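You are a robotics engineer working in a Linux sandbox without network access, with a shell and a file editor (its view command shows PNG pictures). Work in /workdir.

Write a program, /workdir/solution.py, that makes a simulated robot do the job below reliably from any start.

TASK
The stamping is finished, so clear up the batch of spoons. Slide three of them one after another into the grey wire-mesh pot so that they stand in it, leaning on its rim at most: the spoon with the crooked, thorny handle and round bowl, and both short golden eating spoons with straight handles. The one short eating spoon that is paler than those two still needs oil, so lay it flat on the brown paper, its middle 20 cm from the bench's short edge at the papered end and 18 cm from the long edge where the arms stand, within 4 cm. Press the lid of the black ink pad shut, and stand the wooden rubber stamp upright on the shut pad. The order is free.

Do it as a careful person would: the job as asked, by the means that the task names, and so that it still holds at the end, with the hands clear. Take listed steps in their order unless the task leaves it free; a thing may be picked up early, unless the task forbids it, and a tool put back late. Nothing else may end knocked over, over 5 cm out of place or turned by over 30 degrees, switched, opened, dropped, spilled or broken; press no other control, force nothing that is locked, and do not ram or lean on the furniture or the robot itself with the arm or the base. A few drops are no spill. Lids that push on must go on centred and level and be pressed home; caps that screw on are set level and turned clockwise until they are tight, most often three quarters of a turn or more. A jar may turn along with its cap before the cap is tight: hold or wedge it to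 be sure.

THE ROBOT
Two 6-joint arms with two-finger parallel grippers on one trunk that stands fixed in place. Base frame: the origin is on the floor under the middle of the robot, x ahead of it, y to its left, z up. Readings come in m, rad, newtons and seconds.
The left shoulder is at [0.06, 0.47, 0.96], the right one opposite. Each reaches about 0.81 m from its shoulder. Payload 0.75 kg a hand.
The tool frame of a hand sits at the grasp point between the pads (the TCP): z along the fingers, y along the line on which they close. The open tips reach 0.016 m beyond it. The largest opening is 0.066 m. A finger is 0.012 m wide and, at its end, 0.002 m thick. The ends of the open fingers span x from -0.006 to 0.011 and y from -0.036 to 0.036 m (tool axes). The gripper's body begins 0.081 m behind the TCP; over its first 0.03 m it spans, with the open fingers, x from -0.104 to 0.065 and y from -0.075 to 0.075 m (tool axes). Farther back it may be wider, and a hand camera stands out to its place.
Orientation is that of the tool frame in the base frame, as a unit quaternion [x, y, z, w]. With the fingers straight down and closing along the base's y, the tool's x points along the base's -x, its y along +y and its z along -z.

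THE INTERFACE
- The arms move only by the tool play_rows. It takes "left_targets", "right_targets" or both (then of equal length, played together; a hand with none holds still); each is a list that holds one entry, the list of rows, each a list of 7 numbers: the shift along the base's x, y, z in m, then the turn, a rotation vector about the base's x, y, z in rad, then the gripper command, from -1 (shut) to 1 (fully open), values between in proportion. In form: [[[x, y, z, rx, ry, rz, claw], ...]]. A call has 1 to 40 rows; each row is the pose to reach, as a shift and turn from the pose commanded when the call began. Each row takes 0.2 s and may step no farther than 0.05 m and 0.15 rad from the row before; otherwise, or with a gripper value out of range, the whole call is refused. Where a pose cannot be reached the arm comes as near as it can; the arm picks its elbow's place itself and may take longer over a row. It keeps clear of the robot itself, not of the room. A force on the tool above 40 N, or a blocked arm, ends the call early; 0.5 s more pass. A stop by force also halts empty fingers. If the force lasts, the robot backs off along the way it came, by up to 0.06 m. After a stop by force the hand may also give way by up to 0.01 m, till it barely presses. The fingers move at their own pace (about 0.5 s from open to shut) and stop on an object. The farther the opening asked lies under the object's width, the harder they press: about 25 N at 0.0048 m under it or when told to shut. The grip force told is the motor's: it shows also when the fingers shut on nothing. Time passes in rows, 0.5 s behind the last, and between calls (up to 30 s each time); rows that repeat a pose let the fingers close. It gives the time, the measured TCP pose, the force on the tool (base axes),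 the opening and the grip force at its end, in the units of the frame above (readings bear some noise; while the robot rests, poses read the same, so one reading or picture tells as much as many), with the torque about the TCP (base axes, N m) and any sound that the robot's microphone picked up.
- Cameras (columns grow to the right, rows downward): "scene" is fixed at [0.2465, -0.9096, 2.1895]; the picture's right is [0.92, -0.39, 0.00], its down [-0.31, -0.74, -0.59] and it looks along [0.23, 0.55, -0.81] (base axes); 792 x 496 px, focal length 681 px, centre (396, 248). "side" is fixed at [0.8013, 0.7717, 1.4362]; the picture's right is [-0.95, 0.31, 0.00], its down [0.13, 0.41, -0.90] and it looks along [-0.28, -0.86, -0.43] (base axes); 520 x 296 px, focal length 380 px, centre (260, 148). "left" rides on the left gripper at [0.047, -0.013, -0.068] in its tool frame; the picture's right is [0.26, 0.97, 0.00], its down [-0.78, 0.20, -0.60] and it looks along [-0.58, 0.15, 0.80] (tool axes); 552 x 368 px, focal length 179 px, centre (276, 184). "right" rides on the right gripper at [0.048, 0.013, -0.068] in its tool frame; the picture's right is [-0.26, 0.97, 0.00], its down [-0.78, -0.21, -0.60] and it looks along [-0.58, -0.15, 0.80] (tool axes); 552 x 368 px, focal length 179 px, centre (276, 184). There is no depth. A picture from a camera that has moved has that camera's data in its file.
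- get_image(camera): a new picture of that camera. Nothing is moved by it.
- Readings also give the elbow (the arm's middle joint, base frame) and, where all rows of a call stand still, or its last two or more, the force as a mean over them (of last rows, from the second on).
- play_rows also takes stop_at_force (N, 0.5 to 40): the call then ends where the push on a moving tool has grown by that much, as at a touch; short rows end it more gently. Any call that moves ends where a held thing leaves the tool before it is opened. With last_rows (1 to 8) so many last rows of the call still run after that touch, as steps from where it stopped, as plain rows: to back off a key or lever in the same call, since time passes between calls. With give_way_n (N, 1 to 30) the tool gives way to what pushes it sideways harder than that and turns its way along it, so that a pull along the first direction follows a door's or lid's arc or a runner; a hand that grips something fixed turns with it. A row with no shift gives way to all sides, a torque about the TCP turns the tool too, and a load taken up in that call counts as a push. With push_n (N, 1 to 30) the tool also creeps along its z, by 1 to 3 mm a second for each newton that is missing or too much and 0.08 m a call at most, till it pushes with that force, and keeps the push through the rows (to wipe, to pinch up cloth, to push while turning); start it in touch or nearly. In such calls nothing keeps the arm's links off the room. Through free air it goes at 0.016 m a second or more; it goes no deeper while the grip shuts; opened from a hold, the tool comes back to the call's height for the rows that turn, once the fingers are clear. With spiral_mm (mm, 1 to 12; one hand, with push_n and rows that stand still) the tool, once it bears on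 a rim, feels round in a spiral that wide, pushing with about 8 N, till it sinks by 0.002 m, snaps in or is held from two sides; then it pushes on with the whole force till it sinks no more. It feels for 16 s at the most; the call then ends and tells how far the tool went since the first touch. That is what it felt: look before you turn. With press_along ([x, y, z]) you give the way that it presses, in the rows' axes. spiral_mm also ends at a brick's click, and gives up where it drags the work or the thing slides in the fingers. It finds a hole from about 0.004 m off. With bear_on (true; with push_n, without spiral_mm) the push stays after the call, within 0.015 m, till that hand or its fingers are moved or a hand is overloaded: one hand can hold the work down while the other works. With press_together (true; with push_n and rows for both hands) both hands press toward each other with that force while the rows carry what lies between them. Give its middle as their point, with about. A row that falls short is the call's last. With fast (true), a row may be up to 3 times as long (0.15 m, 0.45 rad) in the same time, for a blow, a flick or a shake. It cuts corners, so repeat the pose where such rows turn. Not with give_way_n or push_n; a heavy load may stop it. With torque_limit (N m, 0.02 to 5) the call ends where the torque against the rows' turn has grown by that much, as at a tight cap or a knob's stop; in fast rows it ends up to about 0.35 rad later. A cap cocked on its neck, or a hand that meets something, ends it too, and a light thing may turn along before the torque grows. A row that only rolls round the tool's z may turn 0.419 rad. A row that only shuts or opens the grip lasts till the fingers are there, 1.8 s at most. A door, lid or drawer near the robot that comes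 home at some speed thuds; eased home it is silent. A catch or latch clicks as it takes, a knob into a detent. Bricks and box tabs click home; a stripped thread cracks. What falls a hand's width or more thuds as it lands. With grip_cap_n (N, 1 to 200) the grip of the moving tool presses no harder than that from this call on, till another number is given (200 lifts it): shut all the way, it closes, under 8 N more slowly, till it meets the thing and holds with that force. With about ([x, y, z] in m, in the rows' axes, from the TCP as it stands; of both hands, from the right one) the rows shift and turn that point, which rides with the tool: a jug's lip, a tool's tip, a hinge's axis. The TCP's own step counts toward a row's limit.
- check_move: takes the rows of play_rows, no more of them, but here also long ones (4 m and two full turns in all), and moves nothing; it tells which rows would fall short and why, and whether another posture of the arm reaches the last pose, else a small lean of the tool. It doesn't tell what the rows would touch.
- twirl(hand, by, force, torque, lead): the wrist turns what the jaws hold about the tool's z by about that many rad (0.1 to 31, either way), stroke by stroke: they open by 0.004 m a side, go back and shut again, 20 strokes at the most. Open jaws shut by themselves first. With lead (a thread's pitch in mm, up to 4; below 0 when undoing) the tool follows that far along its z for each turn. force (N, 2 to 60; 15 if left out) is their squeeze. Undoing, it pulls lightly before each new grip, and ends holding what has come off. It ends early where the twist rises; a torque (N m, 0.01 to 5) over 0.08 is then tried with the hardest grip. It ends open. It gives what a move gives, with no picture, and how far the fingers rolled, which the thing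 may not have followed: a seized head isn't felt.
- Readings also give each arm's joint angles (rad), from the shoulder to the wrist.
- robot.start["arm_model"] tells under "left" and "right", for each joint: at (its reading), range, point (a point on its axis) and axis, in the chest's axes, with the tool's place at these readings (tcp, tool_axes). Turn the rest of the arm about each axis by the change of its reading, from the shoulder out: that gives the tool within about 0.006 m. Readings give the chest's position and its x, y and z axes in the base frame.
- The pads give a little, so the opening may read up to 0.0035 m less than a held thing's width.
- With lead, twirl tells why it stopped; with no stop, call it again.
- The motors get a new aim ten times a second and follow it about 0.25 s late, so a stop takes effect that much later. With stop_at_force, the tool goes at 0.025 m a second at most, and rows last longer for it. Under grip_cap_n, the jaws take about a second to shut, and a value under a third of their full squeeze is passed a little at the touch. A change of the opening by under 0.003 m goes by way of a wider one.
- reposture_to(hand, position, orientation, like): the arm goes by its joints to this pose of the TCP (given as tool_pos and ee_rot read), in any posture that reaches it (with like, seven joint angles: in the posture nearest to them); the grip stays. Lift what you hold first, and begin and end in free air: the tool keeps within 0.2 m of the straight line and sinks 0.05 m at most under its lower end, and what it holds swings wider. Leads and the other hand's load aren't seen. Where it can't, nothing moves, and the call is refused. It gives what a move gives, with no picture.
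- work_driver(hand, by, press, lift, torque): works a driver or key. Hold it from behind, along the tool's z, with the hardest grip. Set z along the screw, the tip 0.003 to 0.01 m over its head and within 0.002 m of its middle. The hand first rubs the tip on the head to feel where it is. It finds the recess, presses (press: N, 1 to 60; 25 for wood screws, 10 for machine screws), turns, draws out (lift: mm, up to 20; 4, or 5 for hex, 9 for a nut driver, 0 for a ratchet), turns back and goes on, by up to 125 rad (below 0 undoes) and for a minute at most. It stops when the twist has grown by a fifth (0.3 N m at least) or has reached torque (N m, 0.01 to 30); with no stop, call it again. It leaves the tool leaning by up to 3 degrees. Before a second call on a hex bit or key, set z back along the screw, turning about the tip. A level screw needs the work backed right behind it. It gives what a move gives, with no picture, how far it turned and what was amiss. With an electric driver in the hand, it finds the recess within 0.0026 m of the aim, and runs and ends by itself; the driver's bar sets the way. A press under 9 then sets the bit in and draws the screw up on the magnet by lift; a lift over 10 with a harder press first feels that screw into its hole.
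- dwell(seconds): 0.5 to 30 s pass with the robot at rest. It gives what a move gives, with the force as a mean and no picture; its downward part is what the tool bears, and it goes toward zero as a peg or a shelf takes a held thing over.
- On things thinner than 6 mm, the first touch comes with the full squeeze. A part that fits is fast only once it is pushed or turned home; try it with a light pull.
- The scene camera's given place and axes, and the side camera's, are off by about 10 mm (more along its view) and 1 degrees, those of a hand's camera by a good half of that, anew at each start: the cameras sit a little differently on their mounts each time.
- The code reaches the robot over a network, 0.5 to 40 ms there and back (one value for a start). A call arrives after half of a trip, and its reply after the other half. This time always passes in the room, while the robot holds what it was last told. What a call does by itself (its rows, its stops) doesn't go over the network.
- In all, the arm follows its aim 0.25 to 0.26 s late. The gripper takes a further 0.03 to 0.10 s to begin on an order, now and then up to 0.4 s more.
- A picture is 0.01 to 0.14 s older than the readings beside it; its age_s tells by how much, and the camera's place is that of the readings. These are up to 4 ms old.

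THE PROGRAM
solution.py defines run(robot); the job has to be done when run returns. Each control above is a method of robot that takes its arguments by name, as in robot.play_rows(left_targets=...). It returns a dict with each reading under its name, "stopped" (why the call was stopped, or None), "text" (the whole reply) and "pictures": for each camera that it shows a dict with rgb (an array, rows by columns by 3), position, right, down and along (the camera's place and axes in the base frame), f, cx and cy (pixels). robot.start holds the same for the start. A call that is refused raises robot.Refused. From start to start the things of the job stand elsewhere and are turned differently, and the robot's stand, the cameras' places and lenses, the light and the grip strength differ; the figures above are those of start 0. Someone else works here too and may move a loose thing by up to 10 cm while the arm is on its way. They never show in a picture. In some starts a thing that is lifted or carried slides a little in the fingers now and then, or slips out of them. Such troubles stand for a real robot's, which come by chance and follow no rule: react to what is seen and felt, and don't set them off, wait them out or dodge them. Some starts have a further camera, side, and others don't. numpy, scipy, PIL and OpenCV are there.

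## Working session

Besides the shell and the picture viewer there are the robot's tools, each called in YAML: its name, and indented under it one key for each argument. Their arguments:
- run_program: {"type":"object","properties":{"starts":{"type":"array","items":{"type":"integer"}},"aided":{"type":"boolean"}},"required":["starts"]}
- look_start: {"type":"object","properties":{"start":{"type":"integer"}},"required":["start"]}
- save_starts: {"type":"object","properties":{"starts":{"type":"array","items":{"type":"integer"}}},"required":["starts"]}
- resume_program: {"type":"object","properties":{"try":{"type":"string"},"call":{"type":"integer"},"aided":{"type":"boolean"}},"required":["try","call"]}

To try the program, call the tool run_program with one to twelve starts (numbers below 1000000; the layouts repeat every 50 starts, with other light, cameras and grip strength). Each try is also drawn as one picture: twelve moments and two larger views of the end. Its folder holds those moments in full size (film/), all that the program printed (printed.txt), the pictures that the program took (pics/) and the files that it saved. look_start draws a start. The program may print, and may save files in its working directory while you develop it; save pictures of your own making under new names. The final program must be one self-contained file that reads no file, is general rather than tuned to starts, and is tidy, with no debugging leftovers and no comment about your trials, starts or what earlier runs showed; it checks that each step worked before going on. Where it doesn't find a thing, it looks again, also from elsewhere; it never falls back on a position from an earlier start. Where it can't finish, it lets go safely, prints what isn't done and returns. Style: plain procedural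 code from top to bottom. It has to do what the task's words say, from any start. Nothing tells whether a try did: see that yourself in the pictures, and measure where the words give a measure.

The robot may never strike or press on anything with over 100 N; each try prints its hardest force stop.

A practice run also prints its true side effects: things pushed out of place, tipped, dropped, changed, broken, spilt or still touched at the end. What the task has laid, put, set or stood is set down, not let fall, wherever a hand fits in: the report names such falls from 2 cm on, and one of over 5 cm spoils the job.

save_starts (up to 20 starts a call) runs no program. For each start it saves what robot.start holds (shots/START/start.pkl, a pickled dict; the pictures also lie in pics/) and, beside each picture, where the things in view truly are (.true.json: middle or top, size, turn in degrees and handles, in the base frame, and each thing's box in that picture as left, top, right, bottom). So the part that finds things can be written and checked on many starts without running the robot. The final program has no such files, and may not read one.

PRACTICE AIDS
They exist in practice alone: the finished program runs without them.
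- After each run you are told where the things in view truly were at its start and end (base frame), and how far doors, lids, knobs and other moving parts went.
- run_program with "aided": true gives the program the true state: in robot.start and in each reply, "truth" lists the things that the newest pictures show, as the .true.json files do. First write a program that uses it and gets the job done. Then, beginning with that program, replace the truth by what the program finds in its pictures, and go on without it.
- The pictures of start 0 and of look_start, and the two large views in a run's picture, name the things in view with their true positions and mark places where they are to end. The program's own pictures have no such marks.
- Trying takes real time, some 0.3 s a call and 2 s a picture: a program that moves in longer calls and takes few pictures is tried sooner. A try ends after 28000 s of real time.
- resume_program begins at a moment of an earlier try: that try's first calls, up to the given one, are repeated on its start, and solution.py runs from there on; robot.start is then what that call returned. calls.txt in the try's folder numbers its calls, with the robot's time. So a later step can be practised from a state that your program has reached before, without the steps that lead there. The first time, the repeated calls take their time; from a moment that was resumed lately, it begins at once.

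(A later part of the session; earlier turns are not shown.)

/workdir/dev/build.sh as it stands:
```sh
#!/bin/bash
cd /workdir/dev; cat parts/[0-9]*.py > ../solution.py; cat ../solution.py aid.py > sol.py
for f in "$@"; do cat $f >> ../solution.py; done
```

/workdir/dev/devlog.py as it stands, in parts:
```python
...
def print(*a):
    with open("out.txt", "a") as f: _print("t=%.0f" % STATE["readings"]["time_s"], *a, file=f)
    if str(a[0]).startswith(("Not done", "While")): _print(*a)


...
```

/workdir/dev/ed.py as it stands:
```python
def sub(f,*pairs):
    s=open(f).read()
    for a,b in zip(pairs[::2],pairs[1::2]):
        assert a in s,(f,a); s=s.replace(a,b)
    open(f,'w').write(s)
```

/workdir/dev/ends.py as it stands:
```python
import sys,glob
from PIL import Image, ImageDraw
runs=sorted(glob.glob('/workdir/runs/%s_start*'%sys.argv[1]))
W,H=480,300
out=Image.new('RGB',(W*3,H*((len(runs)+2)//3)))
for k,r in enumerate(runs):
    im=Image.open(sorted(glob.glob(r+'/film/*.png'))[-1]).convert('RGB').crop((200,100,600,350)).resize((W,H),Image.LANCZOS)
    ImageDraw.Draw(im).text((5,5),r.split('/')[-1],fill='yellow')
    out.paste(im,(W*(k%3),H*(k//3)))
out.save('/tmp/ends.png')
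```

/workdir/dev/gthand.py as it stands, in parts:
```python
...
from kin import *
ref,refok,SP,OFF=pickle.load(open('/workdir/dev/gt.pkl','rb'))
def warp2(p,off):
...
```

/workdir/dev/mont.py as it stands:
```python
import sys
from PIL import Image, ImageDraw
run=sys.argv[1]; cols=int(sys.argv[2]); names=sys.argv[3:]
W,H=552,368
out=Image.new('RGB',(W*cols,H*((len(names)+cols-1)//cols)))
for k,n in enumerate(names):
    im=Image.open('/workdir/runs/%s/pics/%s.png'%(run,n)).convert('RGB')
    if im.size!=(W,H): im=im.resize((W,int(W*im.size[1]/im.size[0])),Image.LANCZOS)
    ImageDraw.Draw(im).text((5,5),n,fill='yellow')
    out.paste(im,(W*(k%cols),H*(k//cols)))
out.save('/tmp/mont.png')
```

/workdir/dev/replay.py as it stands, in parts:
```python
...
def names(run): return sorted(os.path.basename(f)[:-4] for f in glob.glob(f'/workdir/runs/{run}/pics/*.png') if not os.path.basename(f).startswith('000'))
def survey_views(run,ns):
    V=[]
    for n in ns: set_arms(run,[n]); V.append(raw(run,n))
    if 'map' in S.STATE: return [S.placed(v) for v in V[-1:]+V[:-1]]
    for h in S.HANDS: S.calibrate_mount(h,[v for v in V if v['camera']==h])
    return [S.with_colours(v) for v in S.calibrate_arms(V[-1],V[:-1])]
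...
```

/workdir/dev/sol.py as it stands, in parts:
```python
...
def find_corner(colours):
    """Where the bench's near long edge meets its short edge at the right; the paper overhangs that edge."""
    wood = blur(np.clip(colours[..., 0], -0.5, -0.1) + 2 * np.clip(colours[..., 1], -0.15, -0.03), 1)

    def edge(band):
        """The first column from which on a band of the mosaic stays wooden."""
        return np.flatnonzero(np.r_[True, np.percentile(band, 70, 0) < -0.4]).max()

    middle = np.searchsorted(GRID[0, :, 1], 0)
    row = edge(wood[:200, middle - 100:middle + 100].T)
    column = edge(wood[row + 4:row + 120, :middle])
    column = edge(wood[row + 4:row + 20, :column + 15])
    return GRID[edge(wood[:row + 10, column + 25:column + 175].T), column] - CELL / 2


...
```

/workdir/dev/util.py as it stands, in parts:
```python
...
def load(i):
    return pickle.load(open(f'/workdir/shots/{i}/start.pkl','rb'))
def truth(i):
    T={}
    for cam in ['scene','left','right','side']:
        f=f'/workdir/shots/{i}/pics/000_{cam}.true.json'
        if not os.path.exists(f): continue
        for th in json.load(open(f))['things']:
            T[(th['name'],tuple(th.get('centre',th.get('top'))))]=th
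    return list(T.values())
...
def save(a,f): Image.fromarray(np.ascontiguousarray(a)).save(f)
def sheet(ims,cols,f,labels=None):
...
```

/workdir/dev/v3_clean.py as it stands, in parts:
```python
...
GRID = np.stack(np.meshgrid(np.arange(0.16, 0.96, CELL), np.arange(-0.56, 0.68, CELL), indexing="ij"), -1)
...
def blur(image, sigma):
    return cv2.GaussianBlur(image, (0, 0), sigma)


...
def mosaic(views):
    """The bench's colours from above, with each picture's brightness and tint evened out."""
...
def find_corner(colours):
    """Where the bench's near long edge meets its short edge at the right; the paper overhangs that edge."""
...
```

run_program:
  starts: [100,101,111,112,116,117,120,128,140,114,131,108]

```text
start 100: the program ran to its end; ended at 439 s after 260 calls; force stops 0; side effects: none; picture: runs/044_start100/film.png
truly, at the start (base frame, m): round thorn spoon middle [0.581, -0.17, 0.889], turned 162.0 degrees; brush pot top [0.386, -0.062, 0.884], turned -34.0 degrees; finished eating spoon middle [0.472, 0.055, 0.886], turned 10.0 degrees; finished eating spoon middle [0.49, -0.26, 0.886], turned 0.0 degrees; sanded eating spoon middle [0.49, -0.32, 0.886], turned 0.0 degrees; papered oiling area top [0.73, -0.12, 0.88], turned 90.0 degrees; ink pad lid middle [0.463, 0.223, 0.924], turned to 100.5 degrees (shut 0.0, open 180.0); rubber stamp middle [0.311, 0.065, 0.919], turned 55.0 degrees; ink pad middle [0.419, 0.201, 0.887], turned -64.0 degrees; brush pot middle [0.386, -0.062, 0.929], turned -34.0 degrees; oil pump middle [0.475, 0.4, 1.074], slid to -0.0 (shut 0.0, open 0.013); oil jar middle [0.687, 0.075, 0.912], turned 52.0 degrees
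truly, at the end (base frame, m): round thorn spoon middle [0.388, -0.078, 0.983], turned -26.0 degrees; brush pot top [0.387, -0.063, 0.884], turned -34.0 degrees; finished eating spoon middle [0.402, -0.065, 0.958], turned -23.0 degrees; finished eating spoon middle [0.393, -0.083, 0.965], turned -37.0 degrees; sanded eating spoon middle [0.471, -0.157, 0.886], turned -97.0 degrees; papered oiling area top [0.73, -0.12, 0.88], turned 90.0 degrees; ink pad lid middle [0.42, 0.201, 0.895], turned to -0.0 degrees (shut 0.0, open 180.0); rubber stamp middle [0.418, 0.2, 0.936], turned 76.0 degrees; ink pad middle [0.419, 0.201, 0.887], turned -64.0 degrees; oil pump middle [0.475, 0.4, 1.074], slid to -0.0 (shut 0.0, open 0.013); warming plate plug middle [0.365, 0.66, 0.975], turned 90.0 degrees; warming plate cord middle [0.401, 0.612, 0.894]; brush pot middle [0.387, -0.063, 0.929], turned -34.0 degrees; oil warming pan middle [0.605, 0.625, 1.02], turned 90.0 degrees
truly, parts that move: ink pad lid turns from 0 (shut) to 180 (open) degrees: 100.5 at the start, -0 to 100.5 on the way, -0 at the end; oil pump slides from 0 (shut) to 13 (open) mm: -0 at the start, -0 to -0 on the way, -0 at the end

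start 101: the program ran to its end; ended at 449 s after 256 calls; force stops 0; side effects: none; picture: runs/044_start101/film.png
truly, at the start (base frame, m): round thorn spoon middle [0.581, -0.17, 0.889], turned 162.0 degrees; brush pot top [0.431, -0.044, 0.884], turned -155.0 degrees; finished eating spoon middle [0.489, 0.07, 0.886], turned 14.0 degrees; finished eating spoon middle [0.49, -0.26, 0.886], turned 0.0 degrees; sanded eating spoon middle [0.49, -0.32, 0.886], turned 0.0 degrees; papered oiling area top [0.73, -0.12, 0.88], turned 90.0 degrees; ink pad lid middle [0.445, 0.21, 0.924], turned to 100.5 degrees (shut 0.0, open 180.0); rubber stamp middle [0.317, 0.021, 0.919], turned 95.0 degrees; ink pad middle [0.439, 0.259, 0.887], turned -173.0 degrees; brush pot middle [0.431, -0.044, 0.929], turned -155.0 degrees; oil pump middle [0.475, 0.4, 1.074], slid to -0.0 (shut 0.0, open 0.013)
truly, at the end (base frame, m): round thorn spoon middle [0.428, -0.088, 0.973], turned -78.0 degrees; brush pot top [0.429, -0.052, 0.884], turned -155.0 degrees; finished eating spoon middle [0.442, -0.061, 0.959], turned -61.0 degrees; finished eating spoon middle [0.433, -0.034, 0.962], turned 27.0 degrees; sanded eating spoon middle [0.467, -0.184, 0.886], turned -22.0 degrees; papered oiling area top [0.73, -0.12, 0.88], turned 90.0 degrees; ink pad lid middle [0.439, 0.258, 0.895], turned to -0.0 degrees (shut 0.0, open 180.0); rubber stamp middle [0.439, 0.259, 0.936], turned 161.0 degrees; ink pad middle [0.439, 0.259, 0.887], turned -173.0 degrees; oil pump middle [0.475, 0.4, 1.074], slid to -0.0 (shut 0.0, open 0.013); warming plate plug middle [0.365, 0.66, 0.975], turned 90.0 degrees; warming plate cord middle [0.401, 0.612, 0.894]
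truly, parts that move: ink pad lid turns from 0 (shut) to 180 (open) degrees: 100.5 at the start, -0 to 100.5 on the way, -0 at the end; oil pump slides from 0 (shut) to 13 (open) mm: -0 at the start, -0 to -0 on the way, -0 at the end

start 111: the program ran to its end; ended at 448 s after 275 calls; force stops 0; side effects: none; picture: runs/044_start111/film.png
truly, at the start (base frame, m): round thorn spoon middle [0.631, -0.17, 0.889], turned 162.0 degrees; brush pot top [0.459, -0.045, 0.884], turned 24.0 degrees; finished eating spoon middle [0.555, 0.071, 0.886], turned -1.0 degrees; finished eating spoon middle [0.54, -0.26, 0.886], turned 0.0 degrees; sanded eating spoon middle [0.54, -0.32, 0.886], turned 0.0 degrees; papered oiling area top [0.78, -0.12, 0.88], turned 90.0 degrees; ink pad lid middle [0.537, 0.143, 0.924], turned to 100.5 degrees (shut 0.0, open 180.0); rubber stamp middle [0.415, 0.2, 0.919], turned 138.0 degrees; ink pad middle [0.557, 0.188, 0.887], turned 156.0 degrees; brush pot middle [0.459, -0.045, 0.929], turned 24.0 degrees; oil pump middle [0.525, 0.4, 1.074], slid to -0.0 (shut 0.0, open 0.013)
truly, at the end (base frame, m): round thorn spoon middle [0.484, -0.073, 0.975], turned -12.0 degrees; brush pot top [0.46, -0.045, 0.884], turned 23.0 degrees; finished eating spoon middle [0.474, -0.045, 0.958], turned -2.0 degrees; finished eating spoon middle [0.471, -0.026, 0.965], turned 20.0 degrees; sanded eating spoon middle [0.52, -0.157, 0.886], turned -105.0 degrees; papered oiling area top [0.78, -0.12, 0.88], turned 90.0 degrees; ink pad lid middle [0.559, 0.187, 0.895], turned to -0.0 degrees (shut 0.0, open 180.0); rubber stamp middle [0.56, 0.189, 0.936], turned 170.0 degrees; ink pad middle [0.559, 0.187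, 0.887], turned 156.0 degrees; oil pump middle [0.525, 0.4, 1.074], slid to -0.0 (shut 0.0, open 0.013); warming plate plug middle [0.415, 0.66, 0.975], turned 90.0 degrees; warming plate cord middle [0.451, 0.612, 0.894]
truly, parts that move: ink pad lid turns from 0 (shut) to 180 (open) degrees: 100.5 at the start, -0 to 100.5 on the way, -0 at the end; oil pump slides from 0 (shut) to 13 (open) mm: -0 at the start, -0 to -0 on the way, -0 at the end

start 112: the program ran to its end; ended at 439 s after 259 calls; force stops 0; side effects: none; picture: runs/044_start112/film.png
truly, at the start (base frame, m): round thorn spoon middle [0.581, -0.12, 0.889], turned 162.0 degrees; brush pot top [0.388, -0.054, 0.884], turned 20.0 degrees; finished eating spoon middle [0.51, 0.087, 0.886], turned -1.0 degrees; finished eating spoon middle [0.49, -0.21, 0.886], turned 0.0 degrees; sanded eating spoon middle [0.49, -0.27, 0.886], turned 0.0 degrees; papered oiling area top [0.73, -0.07, 0.88], turned 90.0 degrees; ink pad lid middle [0.506, 0.2, 0.924], turned to 100.5 degrees (shut 0.0, open 180.0); rubber stamp middle [0.327, 0.154, 0.919], turned 121.0 degrees; ink pad middle [0.548, 0.225, 0.887], turned 121.0 degrees; brush pot middle [0.388, -0.054, 0.929], turned 20.0 degrees; oil pump middle [0.475, 0.45, 1.074], slid to -0.0 (shut 0.0, open 0.013); oil jar middle [0.687, 0.125, 0.912], turned 52.0 degrees
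truly, at the end (base frame, m): round thorn spoon middle [0.416, -0.029, 0.975], turned 31.0 degrees; brush pot top [0.388, -0.054, 0.884], turned 20.0 degrees; finished eating spoon middle [0.395, -0.072, 0.962], turned -16.0 degrees; finished eating spoon middle [0.403, -0.052, 0.958], turned -8.0 degrees; sanded eating spoon middle [0.481, -0.112, 0.886], turned -103.0 degrees; papered oiling area top [0.73, -0.07, 0.88], turned 90.0 degrees; ink pad lid middle [0.55, 0.224, 0.895], turned to -0.0 degrees (shut 0.0, open 180.0); rubber stamp middle [0.551, 0.224, 0.936], turned 153.0 degrees; ink pad middle [0.55, 0.225, 0.887], turned 121.0 degrees; oil pump middle [0.475, 0.45, 1.074], slid to -0.0 (shut 0.0, open 0.013); warming plate plug middle [0.365, 0.71, 0.975], turned 90.0 degrees; warming plate cord middle [0.401, 0.662, 0.894]; brush pot middle [0.388, -0.054, 0.929], turned 20.0 degrees
truly, parts that move: ink pad lid turns from 0 (shut) to 180 (open) degrees: 100.5 at the start, -0 to 100.5 on the way, -0 at the end; oil pump slides from 0 (shut) to 13 (open) mm: -0 at the start, -0 to -0 on the way, -0 at the end

start 116: the program ran to its end; ended at 563 s after 313 calls; force stops 0; side effects: none; picture: runs/044_start116/film.png
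truly, at the start (base frame, m): round thorn spoon middle [0.581, -0.17, 0.889], turned 162.0 degrees; brush pot top [0.415, -0.075, 0.884], turned 92.0 degrees; finished eating spoon middle [0.49, 0.061, 0.886], turned 0.0 degrees; finished eating spoon middle [0.49, -0.259, 0.886], turned 0.0 degrees; sanded eating spoon middle [0.49, -0.319, 0.886], turned 0.0 degrees; papered oiling area top [0.73, -0.12, 0.88], turned 90.0 degrees; ink pad lid middle [0.479, 0.244, 0.923], turned to 100.0 degrees (shut 0.0, open 180.0); rubber stamp middle [0.341, 0.257, 0.919], turned -9.0 degrees; ink pad middle [0.458, 0.29, 0.889], turned -155.0 degrees; oil pump middle [0.474, 0.4, 1.074], slid to -0.0 (shut 0.0, open 0.013); brush pot middle [0.415, -0.075, 0.929], turned 92.0 degrees; oil jar middle [0.687, 0.075, 0.912], turned 52.0 degrees
truly, at the end (base frame, m): round thorn spoon middle [0.428, -0.108, 0.974], turned -35.0 degrees; brush pot top [0.416, -0.074, 0.884], turned 91.0 degrees; finished eating spoon middle [0.429, -0.079, 0.958], turned -26.0 degrees; finished eating spoon middle [0.433, -0.057, 0.965], turned 1.0 degrees; sanded eating spoon middle [0.458, -0.17, 0.886], turned -122.0 degrees; papered oiling area top [0.73, -0.12, 0.88], turned 90.0 degrees; ink pad lid middle [0.46, 0.289, 0.896], turned to -0.0 degrees (shut 0.0, open 180.0); rubber stamp middle [0.457, 0.285, 0.938], turned 20.0 degrees; ink pad middle [0.459, 0.29, 0.889], turned -155.0 degrees; oil pump middle [0.474, 0.4, 1.074], slid to -0.0 (shut 0.0, open 0.013); warming plate plug middle [0.365, 0.66, 0.975], turned 90.0 degrees; warming plate cord middle [0.4, 0.612, 0.894]; brush pot middle [0.416, -0.074, 0.929], turned 91.0 degrees; oil warming pan middle [0.605, 0.625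, 1.02], turned 90.0 degrees
truly, parts that move: ink pad lid turns from 0 (shut) to 180 (open) degrees: 100 at the start, -0 to 100 on the way, -0 at the end; oil pump slides from 0 (shut) to 13 (open) mm: -0 at the start, -0 to -0 on the way, -0 at the end
Taking a fresh grasp: the other golden spoon could not be lined up with the pot

start 117: the program ran to its end; ended at 450 s after 271 calls; force stops 0; side effects: none; picture: runs/044_start117/film.png
truly, at the start (base frame, m): round thorn spoon middle [0.581, -0.12, 0.889], turned 162.0 degrees; brush pot top [0.444, 0.002, 0.884], turned -105.0 degrees; finished eating spoon middle [0.491, 0.116, 0.886], turned -176.0 degrees; finished eating spoon middle [0.49, -0.21, 0.886], turned 0.0 degrees; sanded eating spoon middle [0.49, -0.27, 0.886], turned 0.0 degrees; papered oiling area top [0.73, -0.07, 0.88], turned 90.0 degrees; ink pad lid middle [0.511, 0.239, 0.924], turned to 100.5 degrees (shut 0.0, open 180.0); rubber stamp middle [0.359, 0.101, 0.919], turned -115.0 degrees; ink pad middle [0.468, 0.264, 0.887], turned -120.0 degrees; brush pot middle [0.444, 0.002, 0.929], turned -105.0 degrees; oil pump middle [0.475, 0.45, 1.074], slid to -0.0 (shut 0.0, open 0.013); oil jar middle [0.687, 0.125, 0.912], turned 52.0 degrees
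truly, at the end (base frame, m): round thorn spoon middle [0.473, -0.025, 0.975], turned -5.0 degrees; brush pot top [0.445, 0.001, 0.884], turned -104.0 degrees; finished eating spoon middle [0.46, 0.0, 0.958], turned 5.0 degrees; finished eating spoon middle [0.454, 0.022, 0.963], turned 28.0 degrees; sanded eating spoon middle [0.471, -0.11, 0.886], turned -133.0 degrees; papered oiling area top [0.73, -0.07, 0.88], turned 90.0 degrees; ink pad lid middle [0.469, 0.263, 0.895], turned to -0.0 degrees (shut 0.0, open 180.0); rubber stamp middle [0.467, 0.264, 0.936], turned -85.0 degrees; ink pad middle [0.469, 0.263, 0.887], turned -120.0 degrees; oil pump middle [0.475, 0.45, 1.074], slid to -0.0 (shut 0.0, open 0.013); warming plate cord middle [0.401, 0.662, 0.894]
truly, parts that move: ink pad lid turns from 0 (shut) to 180 (open) degrees: 100.5 at the start, -0 to 100.5 on the way, -0 at the end; oil pump slides from 0 (shut) to 13 (open) mm: -0 at the start, -0 to -0 on the way, -0 at the end

start 120: the program ran to its end; ended at 452 s after 272 calls; force stops 0; side effects: none; picture: runs/044_start120/film.png
truly, at the start (base frame, m): round thorn spoon middle [0.581, -0.07, 0.889], turned 162.0 degrees; brush pot top [0.476, 0.052, 0.884], turned 11.0 degrees; finished eating spoon middle [0.49, 0.16, 0.886], turned 0.0 degrees; finished eating spoon middle [0.49, -0.16, 0.886], turned 0.0 degrees; sanded eating spoon middle [0.49, -0.22, 0.886], turned 0.0 degrees; papered oiling area top [0.73, -0.02, 0.88], turned 90.0 degrees; ink pad lid middle [0.457, 0.393, 0.925], turned to 102.5 degrees (shut 0.0, open 180.0); rubber stamp middle [0.407, 0.368, 0.919], turned 75.0 degrees; ink pad middle [0.505, 0.409, 0.889], turned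 107.0 degrees; oil pump middle [0.475, 0.5, 1.074], slid to -0.0 (shut 0.0, open 0.013); brush pot middle [0.476, 0.052, 0.929], turned 11.0 degrees; oil jar middle [0.687, 0.175, 0.912], turned 52.0 degrees; oil jar lid middle [0.675, 0.435, 0.885], turned 90.0 degrees
truly, at the end (base frame, m): round thorn spoon middle [0.502, 0.075, 0.978], turned 8.0 degrees; brush pot top [0.479, 0.055, 0.884], turned 10.0 degrees; finished eating spoon middle [0.493, 0.053, 0.958], turned -9.0 degrees; finished eating spoon middle [0.488, 0.037, 0.963], turned -5.0 degrees; sanded eating spoon middle [0.474, -0.058, 0.886], turned -150.0 degrees; papered oiling area top [0.73, -0.02, 0.88], turned 90.0 degrees; ink pad lid middle [0.507, 0.409, 0.896], turned to -0.0 degrees (shut 0.0, open 180.0); rubber stamp middle [0.514, 0.407, 0.938], turned 61.0 degrees; ink pad middle [0.508, 0.409, 0.889], turned 108.0 degrees; oil pump middle [0.475, 0.5, 1.074], slid to -0.0 (shut 0.0, open 0.013); warming plate plug middle [0.365, 0.76, 0.975], turned 90.0 degrees
truly, parts that move: ink pad lid turns from 0 (shut) to 180 (open) degrees: 102.5 at the start, -0 to 102.5 on the way, -0 at the end; oil pump slides from 0 (shut) to 13 (open) mm: -0 at the start, -0 to -0 on the way, -0 at the end

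start 128: the program ran to its end; ended at 580 s after 334 calls; force stops 0; side effects: none; picture: runs/044_start128/film.png
truly, at the start (base frame, m): round thorn spoon middle [0.581, -0.07, 0.889], turned 162.0 degrees; brush pot top [0.422, 0.074, 0.884], turned -178.0 degrees; finished eating spoon middle [0.463, 0.181, 0.886], turned -179.0 degrees; finished eating spoon middle [0.49, -0.159, 0.886], turned 0.0 degrees; sanded eating spoon middle [0.49, -0.219, 0.886], turned 0.0 degrees; papered oiling area top [0.73, -0.02, 0.88], turned 90.0 degrees; ink pad lid middle [0.481, 0.368, 0.924], turned to 100.5 degrees (shut 0.0, open 180.0); rubber stamp middle [0.428, 0.243, 0.919], turned 156.0 degrees; ink pad middle [0.53, 0.37, 0.887], turned 93.0 degrees; oil pump middle [0.474, 0.5, 1.074], slid to -0.0 (shut 0.0, open 0.013); brush pot middle [0.422, 0.074, 0.929], turned -178.0 degrees; oil jar lid middle [0.675, 0.435, 0.885], turned 90.0 degrees; oil jar middle [0.687, 0.175, 0.912], turned 52.0 degrees; wax tin lid middle [0.69, 0.53, 0.884], turned 90.0 degrees; warming plate cord middle [0.4, 0.712, 0.894]; lid middle [0.7, 0.615, 1.033], turned 76.0 degrees
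truly, at the end (base frame, m): round thorn spoon middle [0.448, 0.05, 0.973], turned -30.0 degrees; brush pot top [0.423, 0.076, 0.884], turned -178.0 degrees; finished eating spoon middle [0.437, 0.079, 0.958], turned 8.0 degrees; finished eating spoon middle [0.433, 0.097, 0.968], turned 31.0 degrees; sanded eating spoon middle [0.471, -0.054, 0.886], turned -125.0 degrees; papered oiling area top [0.73, -0.02, 0.88], turned 90.0 degrees; ink pad lid middle [0.561, 0.277, 0.895], turned to -0.0 degrees (shut 0.0, open 180.0); rubber stamp middle [0.563, 0.278, 0.936], turned -158.0 degrees; ink pad middle [0.562, 0.277, 0.887], turned 76.0 degrees; oil pump middle [0.474, 0.5, 1.074], slid to -0.0 (shut 0.0, open 0.013); brush pot middle [0.423, 0.076, 0.929], turned -178.0 degrees
truly, parts that move: ink pad lid turns from 0 (shut) to 180 (open) degrees: 100.5 at the start, -0 to 112.8 on the way, -0 at the end; oil pump slides from 0 (shut) to 13 (open) mm: -0 at the start, -0 to -0 on the way, -0 at the end
Looking again: the pad is not seen where it should be

start 140: the program ran to its end; ended at 519 s after 312 calls; force stops 0; side effects: none; picture: runs/044_start140/film.png
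truly, at the start (base frame, m): round thorn spoon middle [0.484, -0.079, 0.889], turned 1.0 degrees; brush pot top [0.481, 0.026, 0.884], turned 172.0 degrees; finished eating spoon middle [0.49, 0.11, 0.886], turned 0.0 degrees; finished eating spoon middle [0.508, -0.176, 0.886], turned -161.0 degrees; sanded eating spoon middle [0.49, -0.27, 0.886], turned 0.0 degrees; papered oiling area top [0.73, -0.07, 0.88], turned 90.0 degrees; ink pad lid middle [0.467, 0.312, 0.924], turned to 100.5 degrees (shut 0.0, open 180.0); rubber stamp middle [0.33, 0.285, 0.919], turned -79.0 degrees; ink pad middle [0.496, 0.272, 0.887], turned 36.0 degrees; oil pump middle [0.475, 0.45, 1.074], slid to -0.0 (shut 0.0, open 0.013); oil jar lid middle [0.675, 0.385, 0.885], turned 90.0 degrees; brush pot middle [0.481, 0.026, 0.929], turned 172.0 degrees; wax tin lid middle [0.69, 0.48, 0.884], turned 90.0 degrees; lid middle [0.7, 0.565, 1.033], turned 76.0 degrees; oil jar middle [0.687, 0.125, 0.912], turned 52.0 degrees; warming plate cord middle [0.401, 0.662, 0.894]
truly, at the end (base frame, m): round thorn spoon middle [0.504, 0.009, 0.981], turned 20.0 degrees; brush pot top [0.482, 0.022, 0.884], turned 173.0 degrees; finished eating spoon middle [0.496, 0.023, 0.958], turned 13.0 degrees; finished eating spoon middle [0.491, 0.042, 0.964], turned 55.0 degrees; sanded eating spoon middle [0.473, -0.11, 0.886], turned -146.0 degrees; papered oiling area top [0.73, -0.07, 0.88], turned 90.0 degrees; ink pad lid middle [0.497, 0.272, 0.895], turned to -0.0 degrees (shut 0.0, open 180.0); rubber stamp middle [0.498, 0.268, 0.936], turned -98.0 degrees; ink pad middle [0.498, 0.271, 0.887], turned 36.0 degrees; oil pump middle [0.475, 0.45, 1.074], slid to -0.0 (shut 0.0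, open 0.013); warming plate plug middle [0.365, 0.71, 0.975], turned 90.0 degrees; warming plate cord middle [0.401, 0.662, 0.894]
truly, parts that move: ink pad lid turns from 0 (shut) to 180 (open) degrees: 100.5 at the start, -0 to 100.5 on the way, -0 at the end; oil pump slides from 0 (shut) to 13 (open) mm: -0 at the start, -0 to -0 on the way, -0 at the end

start 114: the program ran to its end; ended at 398 s after 245 calls; force stops 0; side effects: none; picture: runs/044_start114/film.png
truly, at the start (base frame, m): round thorn spoon middle [0.581, -0.12, 0.889], turned 162.0 degrees; brush pot top [0.449, 0.008, 0.884], turned 22.0 degrees; finished eating spoon middle [0.49, 0.111, 0.886], turned 0.0 degrees; finished eating spoon middle [0.49, -0.209, 0.886], turned 0.0 degrees; sanded eating spoon middle [0.544, -0.276, 0.886], turned 176.0 degrees; papered oiling area top [0.73, -0.07, 0.88], turned 90.0 degrees; ink pad lid middle [0.436, 0.269, 0.924], turned to 100.5 degrees (shut 0.0, open 180.0); rubber stamp middle [0.344, 0.161, 0.919], turned -13.0 degrees; ink pad middle [0.472, 0.235, 0.887], turned 47.0 degrees; oil pump middle [0.474, 0.45, 1.074], slid to -0.0 (shut 0.0, open 0.013); brush pot middle [0.449, 0.008, 0.929], turned 22.0 degrees; oil jar middle [0.687, 0.125, 0.912], turned 52.0 degrees; oil jar lid middle [0.675, 0.385, 0.885], turned 90.0 degrees
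truly, at the end (base frame, m): round thorn spoon middle [0.458, 0.031, 0.977], turned 36.0 degrees; brush pot top [0.449, 0.008, 0.884], turned 22.0 degrees; finished eating spoon middle [0.465, 0.012, 0.959], turned -6.0 degrees; finished eating spoon middle [0.462, -0.009, 0.963], turned 7.0 degrees; sanded eating spoon middle [0.472, -0.115, 0.886], turned -146.0 degrees; papered oiling area top [0.73, -0.07, 0.88], turned 90.0 degrees; ink pad lid middle [0.472, 0.235, 0.895], turned to -0.0 degrees (shut 0.0, open 180.0); rubber stamp middle [0.474, 0.235, 0.936], turned 24.0 degrees; ink pad middle [0.472, 0.235, 0.887], turned 47.0 degrees; oil pump middle [0.474, 0.45, 1.074], slid to -0.0 (shut 0.0, open 0.013); warming plate plug middle [0.365, 0.71, 0.975], turned 90.0 degrees; warming plate cord middle [0.4, 0.662, 0.894]
truly, parts that move: ink pad lid turns from 0 (shut) to 180 (open) degrees: 100.5 at the start, -0 to 100.5 on the way, -0 at the end; oil pump slides from 0 (shut) to 13 (open) mm: -0 at the start, -0 to -0 on the way, -0 at the end

start 131: the program ran to its end; ended at 505 s after 288 calls; force stops 0; side effects: none; picture: runs/044_start131/film.png
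truly, at the start (base frame, m): round thorn spoon middle [0.581, -0.12, 0.889], turned 162.0 degrees; brush pot top [0.395, -0.034, 0.884], turned -29.0 degrees; finished eating spoon middle [0.45, 0.092, 0.886], turned 176.0 degrees; finished eating spoon middle [0.49, -0.21, 0.886], turned 0.0 degrees; sanded eating spoon middle [0.43, -0.279, 0.886], turned -176.0 degrees; papered oiling area top [0.73, -0.07, 0.88], turned 90.0 degrees; ink pad lid middle [0.521, 0.163, 0.924], turned to 100.5 degrees (shut 0.0, open 180.0); rubber stamp middle [0.359, 0.27, 0.919], turned 166.0 degrees; ink pad middle [0.544, 0.207, 0.887], turned 152.0 degrees; brush pot middle [0.395, -0.034, 0.929], turned -29.0 degrees; oil pump middle [0.475, 0.45, 1.074], slid to -0.0 (shut 0.0, open 0.013); oil jar middle [0.687, 0.125, 0.912], turned 52.0 degrees
truly, at the end (base frame, m): round thorn spoon middle [0.43, -0.014, 0.972], turned 18.0 degrees; brush pot top [0.397, -0.026, 0.884], turned -30.0 degrees; finished eating spoon middle [0.41, -0.031, 0.958], turned -18.0 degrees; finished eating spoon middle [0.401, -0.046, 0.963], turned -15.0 degrees; sanded eating spoon middle [0.472, -0.104, 0.886], turned -106.0 degrees; papered oiling area top [0.73, -0.07, 0.88], turned 90.0 degrees; ink pad lid middle [0.544, 0.207, 0.895], turned to -0.0 degrees (shut 0.0, open 180.0); rubber stamp middle [0.548, 0.213, 0.936], turned -58.0 degrees; ink pad middle [0.545, 0.208, 0.887], turned 153.0 degrees; oil pump middle [0.475, 0.45, 1.074], slid to -0.0 (shut 0.0, open 0.013); warming plate plug middle [0.365, 0.71, 0.975], turned 90.0 degrees; warming plate cord middle [0.401, 0.662, 0.894]
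truly, parts that move: ink pad lid turns from 0 (shut) to 180 (open) degrees: 100.5 at the start, -0 to 100.5 on the way, -0 at the end; oil pump slides from 0 (shut) to 13 (open) mm: -0 at the start, -0 to -0 on the way, -0 at the end
Looking again: a move of the right arm ended early: stopped in row 1 (right hand): the held thing left the tool; the commanded pose is now the measured one

start 108: the program ran to its end; ended at 414 s after 245 calls; force stops 0; side effects: none; picture: runs/044_start108/film.png
truly, at the start (base frame, m): round thorn spoon middle [0.631, -0.17, 0.889], turned 162.0 degrees; brush pot top [0.41, -0.018, 0.884], turned 105.0 degrees; finished eating spoon middle [0.584, 0.098, 0.886], turned -160.0 degrees; finished eating spoon middle [0.54, -0.259, 0.886], turned 0.0 degrees; sanded eating spoon middle [0.54, -0.319, 0.886], turned 0.0 degrees; papered oiling area top [0.78, -0.12, 0.88], turned 90.0 degrees; ink pad lid middle [0.473, 0.278, 0.924], turned to 100.5 degrees (shut 0.0, open 180.0); rubber stamp middle [0.378, 0.216, 0.919], turned -106.0 degrees; ink pad middle [0.509, 0.244, 0.887], turned 46.0 degrees; brush pot middle [0.41, -0.018, 0.929], turned 105.0 degrees; oil pump middle [0.524, 0.4, 1.074], slid to -0.0 (shut 0.0, open 0.013)
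truly, at the end (base frame, m): round thorn spoon middle [0.435, -0.044, 0.97], turned -15.0 degrees; brush pot top [0.409, -0.021, 0.884], turned 104.0 degrees; finished eating spoon middle [0.422, -0.019, 0.96], turned -7.0 degrees; finished eating spoon middle [0.422, -0.001, 0.964], turned 14.0 degrees; sanded eating spoon middle [0.517, -0.185, 0.886], turned -155.0 degrees; papered oiling area top [0.78, -0.12, 0.88], turned 90.0 degrees; ink pad lid middle [0.51, 0.244, 0.895], turned to -0.0 degrees (shut 0.0, open 180.0); rubber stamp middle [0.511, 0.243, 0.936], turned -31.0 degrees; ink pad middle [0.51, 0.243, 0.887], turned 46.0 degrees; oil pump middle [0.524, 0.4, 1.074], slid to -0.0 (shut 0.0, open 0.013); warming plate plug middle [0.415, 0.66, 0.975], turned 90.0 degrees; warming plate cord middle [0.45, 0.612, 0.894]
truly, parts that move: ink pad lid turns from 0 (shut) to 180 (open) degrees: 100.5 at the start, -0 to 100.5 on the way, -0 at the end; oil pump slides from 0 (shut) to 13 (open) mm: -0 at the start, -0 to -0 on the way, -0 at the end
```

```bash
cd /workdir; python3 dev/ends.py 044; cd dev; cat > /tmp/rc.py <<'E'
import sys; sys.path.insert(0,'/workdir/dev')
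from replay import *
run=sys.argv[1]; s=int(run.split('start')[1])%50
ns=names(run); k=[n.endswith('scene') for n in ns].index(True)
V=survey_views(run,ns[:k+1]); m=S.mosaic(V); c=S.find_corner(m)
t=np.array([t for t in truth(s) if t['name'].startswith('paper')][0]['top'][:2])+(-.26,-.04)-(.18,.2)
np.save('/tmp/mos_%s.npy'%run,m)
print(run,'corner error mm',(1000*(c-t)).round(1))
E
export OMP_NUM_THREADS=1; ls ../runs | grep -E '^04[1-4]_' | xargs -P2 -n1 python3 /tmp/rc.py 2>&1 | sort
```

```text
041_start103 corner error mm [-3.  1.]
041_start105 corner error mm [1. 5.]
041_start106 corner error mm [-1.  5.]
041_start109 corner error mm [ 3. -5.]
041_start121 corner error mm [ 3. -7.]
041_start122 corner error mm [1. 1.]
042_start119 corner error mm [-5. -1.]
042_start123 corner error mm [-3. -3.]
042_start124 corner error mm [7. 1.]
042_start127 corner error mm [-3. -3.]
042_start129 corner error mm [-3.  1.]
042_start132 corner error mm [ 1. -3.]
043_start107 corner error mm [-1.  1.]
043_start118 corner error mm [5. 3.]
043_start125 corner error mm [1. 1.]
043_start126 corner error mm [-7.  1.]
043_start146 corner error mm [1. 1.]
043_start148 corner error mm [ 1. -3.]
043_start169 corner error mm [-1.  1.]
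043_start177 corner error mm [-3. -1.]
044_start100 corner error mm [ 1. -3.]
044_start101 corner error mm [ 3. -3.]
044_start108 corner error mm [ -3. -27.]
044_start111 corner error mm [ 3. -1.]
044_start112 corner error mm [1. 7.]
044_start114 corner error mm [ 3. -3.]
044_start116 corner error mm [-1. -1.]
044_start117 corner error mm [5. 3.]
044_start120 corner error mm [ 1. -1.]
044_start128 corner error mm [ 1. -1.]
044_start131 corner error mm [1. 1.]
044_start140 corner error mm [3. 3.]
```

View /tmp/ends.png

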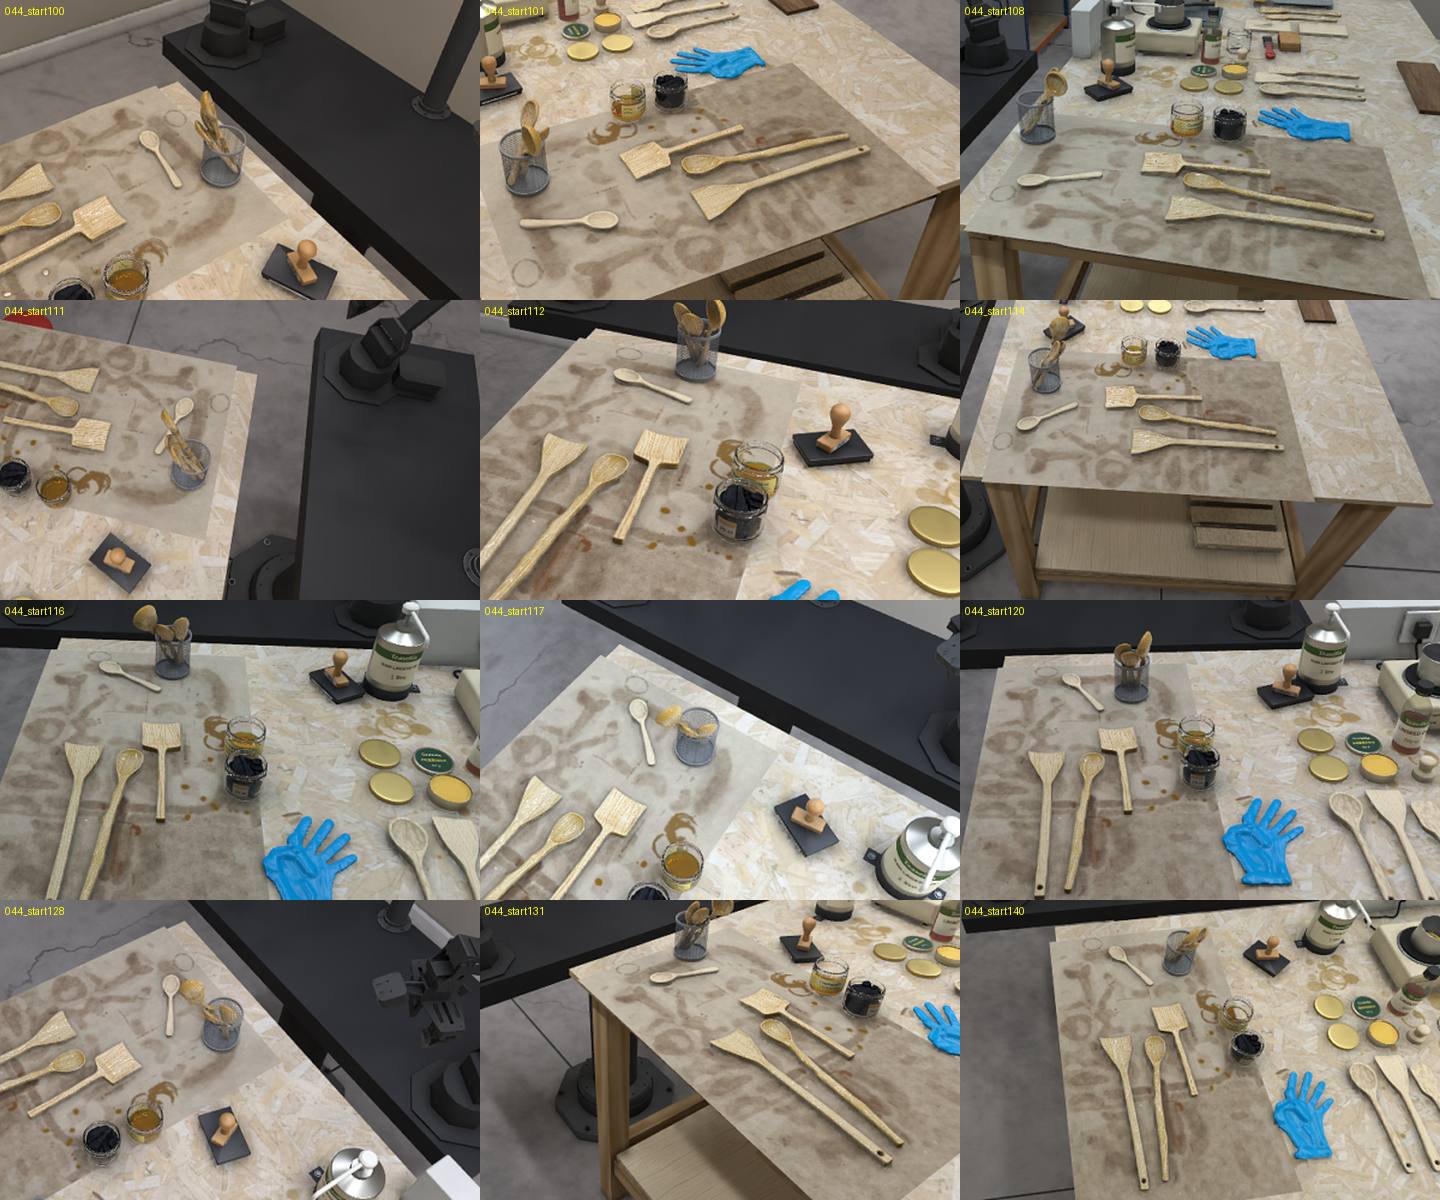

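```bash
cd /workdir/dev; ls ../runs/044_start128/pics | grep png | sed -n 12,24p | tr '\n' ' '; python3 - <<'E'
from replay import *
ims=[];lab=[]
for run in ['044_start108','044_start112','043_start126','041_start121']:
    s=int(run.split('start')[1])%50
    m=np.load('/tmp/mos_%s.npy'%run)
    t=np.array([t for t in truth(s) if t['name'].startswith('paper')][0]['top'][:2])+(-.26,-.04)-(.18,.2)
    i,j=np.round((t-S.GRID[0,0])/S.CELL).astype(int)
    c=S.find_corner(m); ci,cj=(c-S.GRID[0,0])/S.CELL
    wood = S.blur(np.clip(m[..., 0], -0.5, -0.1) + 2 * np.clip(m[..., 1], -0.15, -0.03), 1)
    for a in (np.dstack([np.clip(200+150*m[...,0]+k*300*m[...,1],0,255) for k in (.5,.3,-.8)]), np.dstack([np.clip((wood+0.8)*390,0,255)]*3)):
        im=cv2.resize(a[i-25:i+45,j-45:j+45].astype(np.uint8),None,fx=4,fy=4,interpolation=cv2.INTER_NEAREST)
        cv2.circle(im,(45*4+2,25*4+2),3,(0,255,0),-1); cv2.circle(im,(int((cj-j+45)*4+2),int((ci-i+25)*4+2)),3,(255,0,0),-1)
        ims.append(im); lab.append(run)
sheet(ims,4,'/tmp/a.png',lab)
E
```

```text
030_left.png 033_left.png 035_scene.png 041_left.png 042_right.png 043_scene.png 046_left.png 047_right.png 048_scene.png 054_left.png 055_right.png 056_scene.png 062_right.png 
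```

View /tmp/a.png

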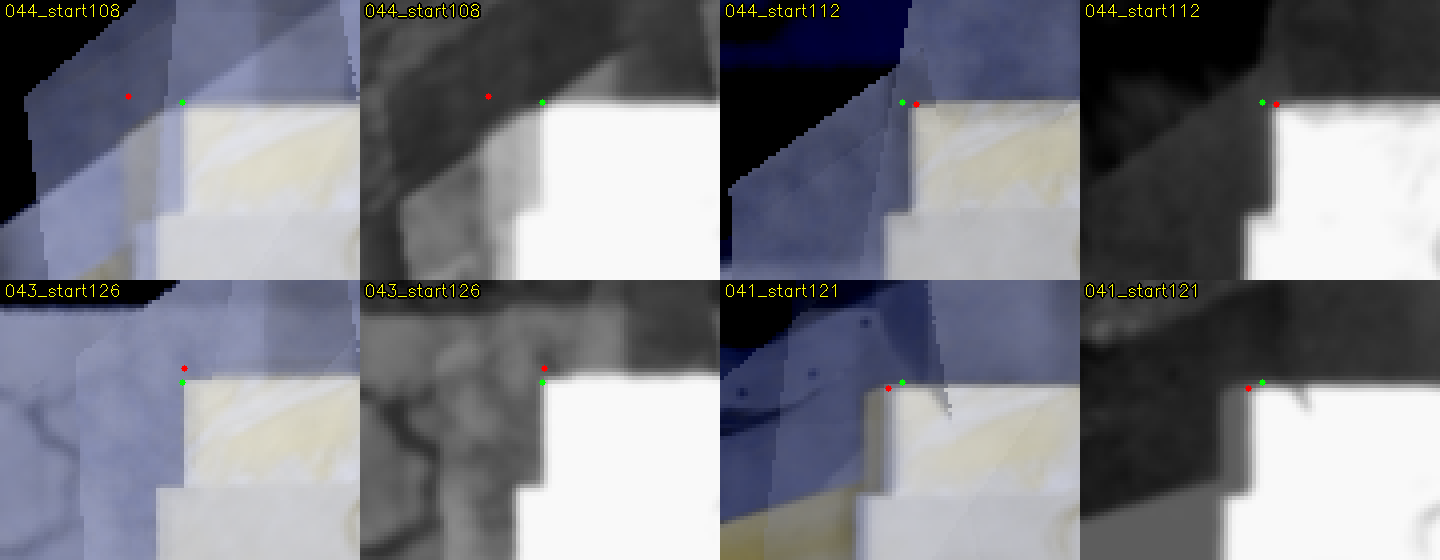

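```bash
cd /workdir/dev; cp -r parts /tmp/parts_v3; python3 - <<'E'
from ed import sub
sub('parts/45_find.py',
'''    wood = blur(np.clip(colours[..., 0], -0.5, -0.1) + 2 * np.clip(colours[..., 1], -0.15, -0.03), 1)

    def edge(band):
        """The first column from which on a band of the mosaic stays wooden."""
        return np.flatnonzero(np.r_[True, np.percentile(band, 70, 0) < -0.4]).max()
''','''    wood = blur(np.clip(colours[..., 0], -0.5, 0) + 2 * np.clip(colours[..., 1], -0.15, 0), 1)

    def edge(band):
        """The column of the sharpest rise, near that from which on a band of the mosaic stays wooden."""
        levels = np.percentile(band, 70, 0)
        first = max(np.flatnonzero(np.r_[True, levels < -0.4]).max() - 3, 0)
        return first + 1 + np.diff(levels, append=0)[first:first + 25].argmax()
''')
E
cat parts/[0-9]*.py aid.py > sol.py; cat > t_corner.py <<'E'
from util import *
import sol as S, glob
for f in glob.glob('/workdir/runs/*/log.pkl'):
    run=f.split('/')[-2]; o='/tmp/mos_%s.npy'%run
    if int(run[:3])>=24 and not os.path.exists(o):
        try: np.save(o,pickle.load(open(f,'rb'))[2]['mosaic'])
        except Exception as e: pass
E=[]
for f in sorted(glob.glob('/tmp/mos_*.npy')):
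    s=int(f[:-4].split('start')[1].split('_')[0])%50
    t=np.array([t for t in truth(s) if t['name'].startswith('paper')][0]['top'][:2])+(-.26,-.04)-(.18,.2)
    e=1000*(S.find_corner(np.load(f))-t); E.append(e)
    if abs(e).max()>6: print(f,e.round())
E=np.array(E); print(len(E),E.mean(0),E.std(0),abs(E).max(0))
E
python3 t_corner.py; python3 mont.py 044_start128 3 035_scene 043_scene 048_scene 056_scene 047_right 055_right
```

```text
/tmp/mos_024_start17.npy [9. 3.]
/tmp/mos_032_start37.npy [9. 1.]
/tmp/mos_042_start124.npy [7. 1.]
/tmp/mos_044_start112.npy [-1.  7.]
56 [0.8571 0.3929] [3.1816 2.7234] [9. 7.]
```

View /tmp/mont.png

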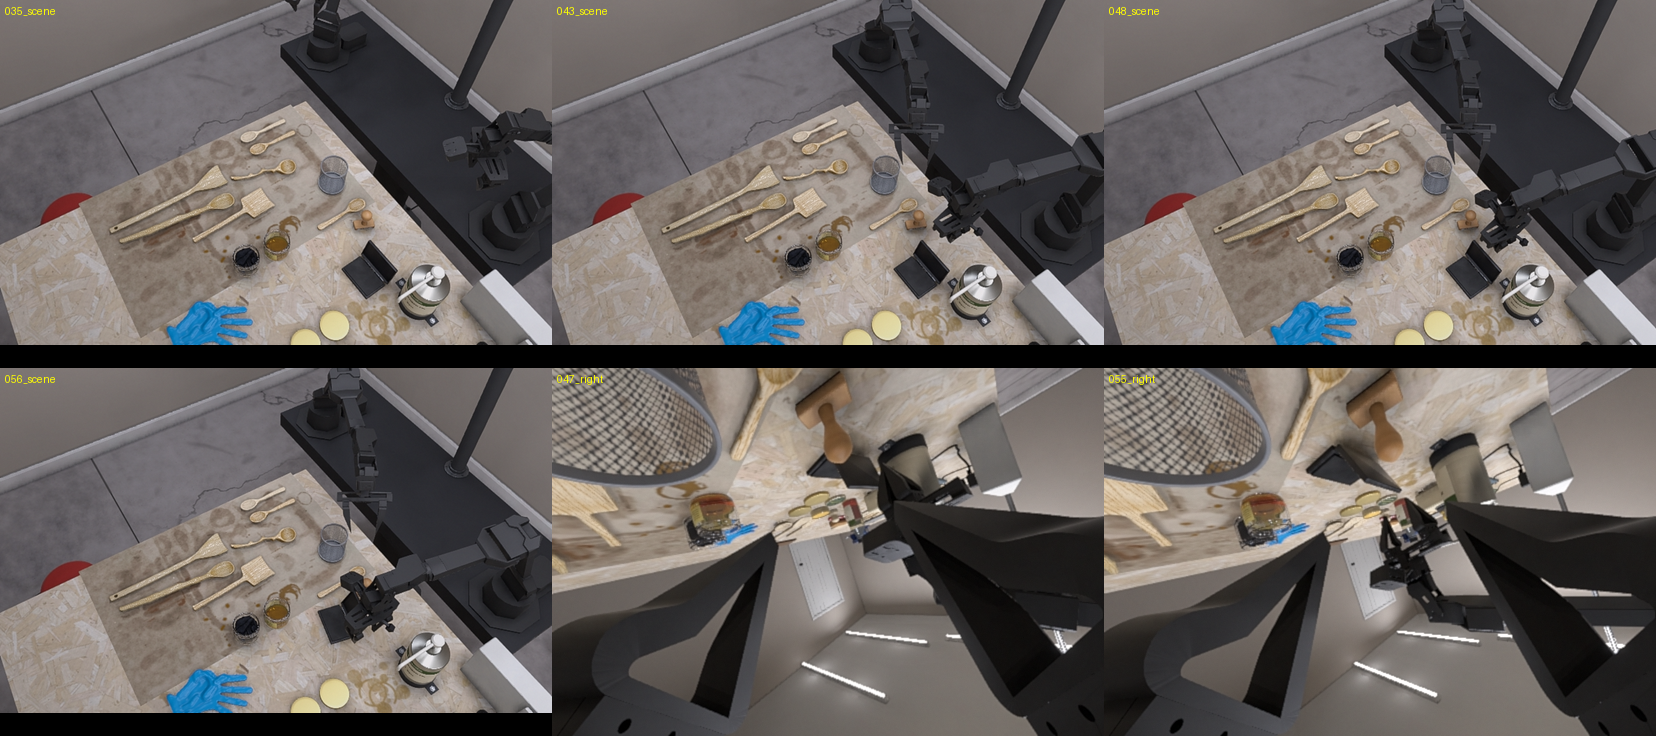

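```bash
cd /workdir/dev; ./build.sh; cp ../solution.py v4_clean.py; diff v3_clean.py v4_clean.py; awk 'length>120{print FILENAME": "FNR}' ../solution.py; python3 -m py_compile ../solution.py && echo compiles; grep -nE 'open\(|pickle|truth|imwrite|\.save|debug|TODO' ../solution.py; rm -rf ../__pycache__
```

```text
1049c1049
<     wood = blur(np.clip(colours[..., 0], -0.5, -0.1) + 2 * np.clip(colours[..., 1], -0.15, -0.03), 1)
---
>     wood = blur(np.clip(colours[..., 0], -0.5, 0) + 2 * np.clip(colours[..., 1], -0.15, 0), 1)
1052,1053c1052,1055
<         """The first column from which on a band of the mosaic stays wooden."""
<         return np.flatnonzero(np.r_[True, np.percentile(band, 70, 0) < -0.4]).max()
---
>         """The column of the sharpest rise, near that from which on a band of the mosaic stays wooden."""
>         levels = np.percentile(band, 70, 0)
>         first = max(np.flatnonzero(np.r_[True, levels < -0.4]).max() - 3, 0)
>         return first + 1 + np.diff(levels, append=0)[first:first + 25].argmax()
compiles
```

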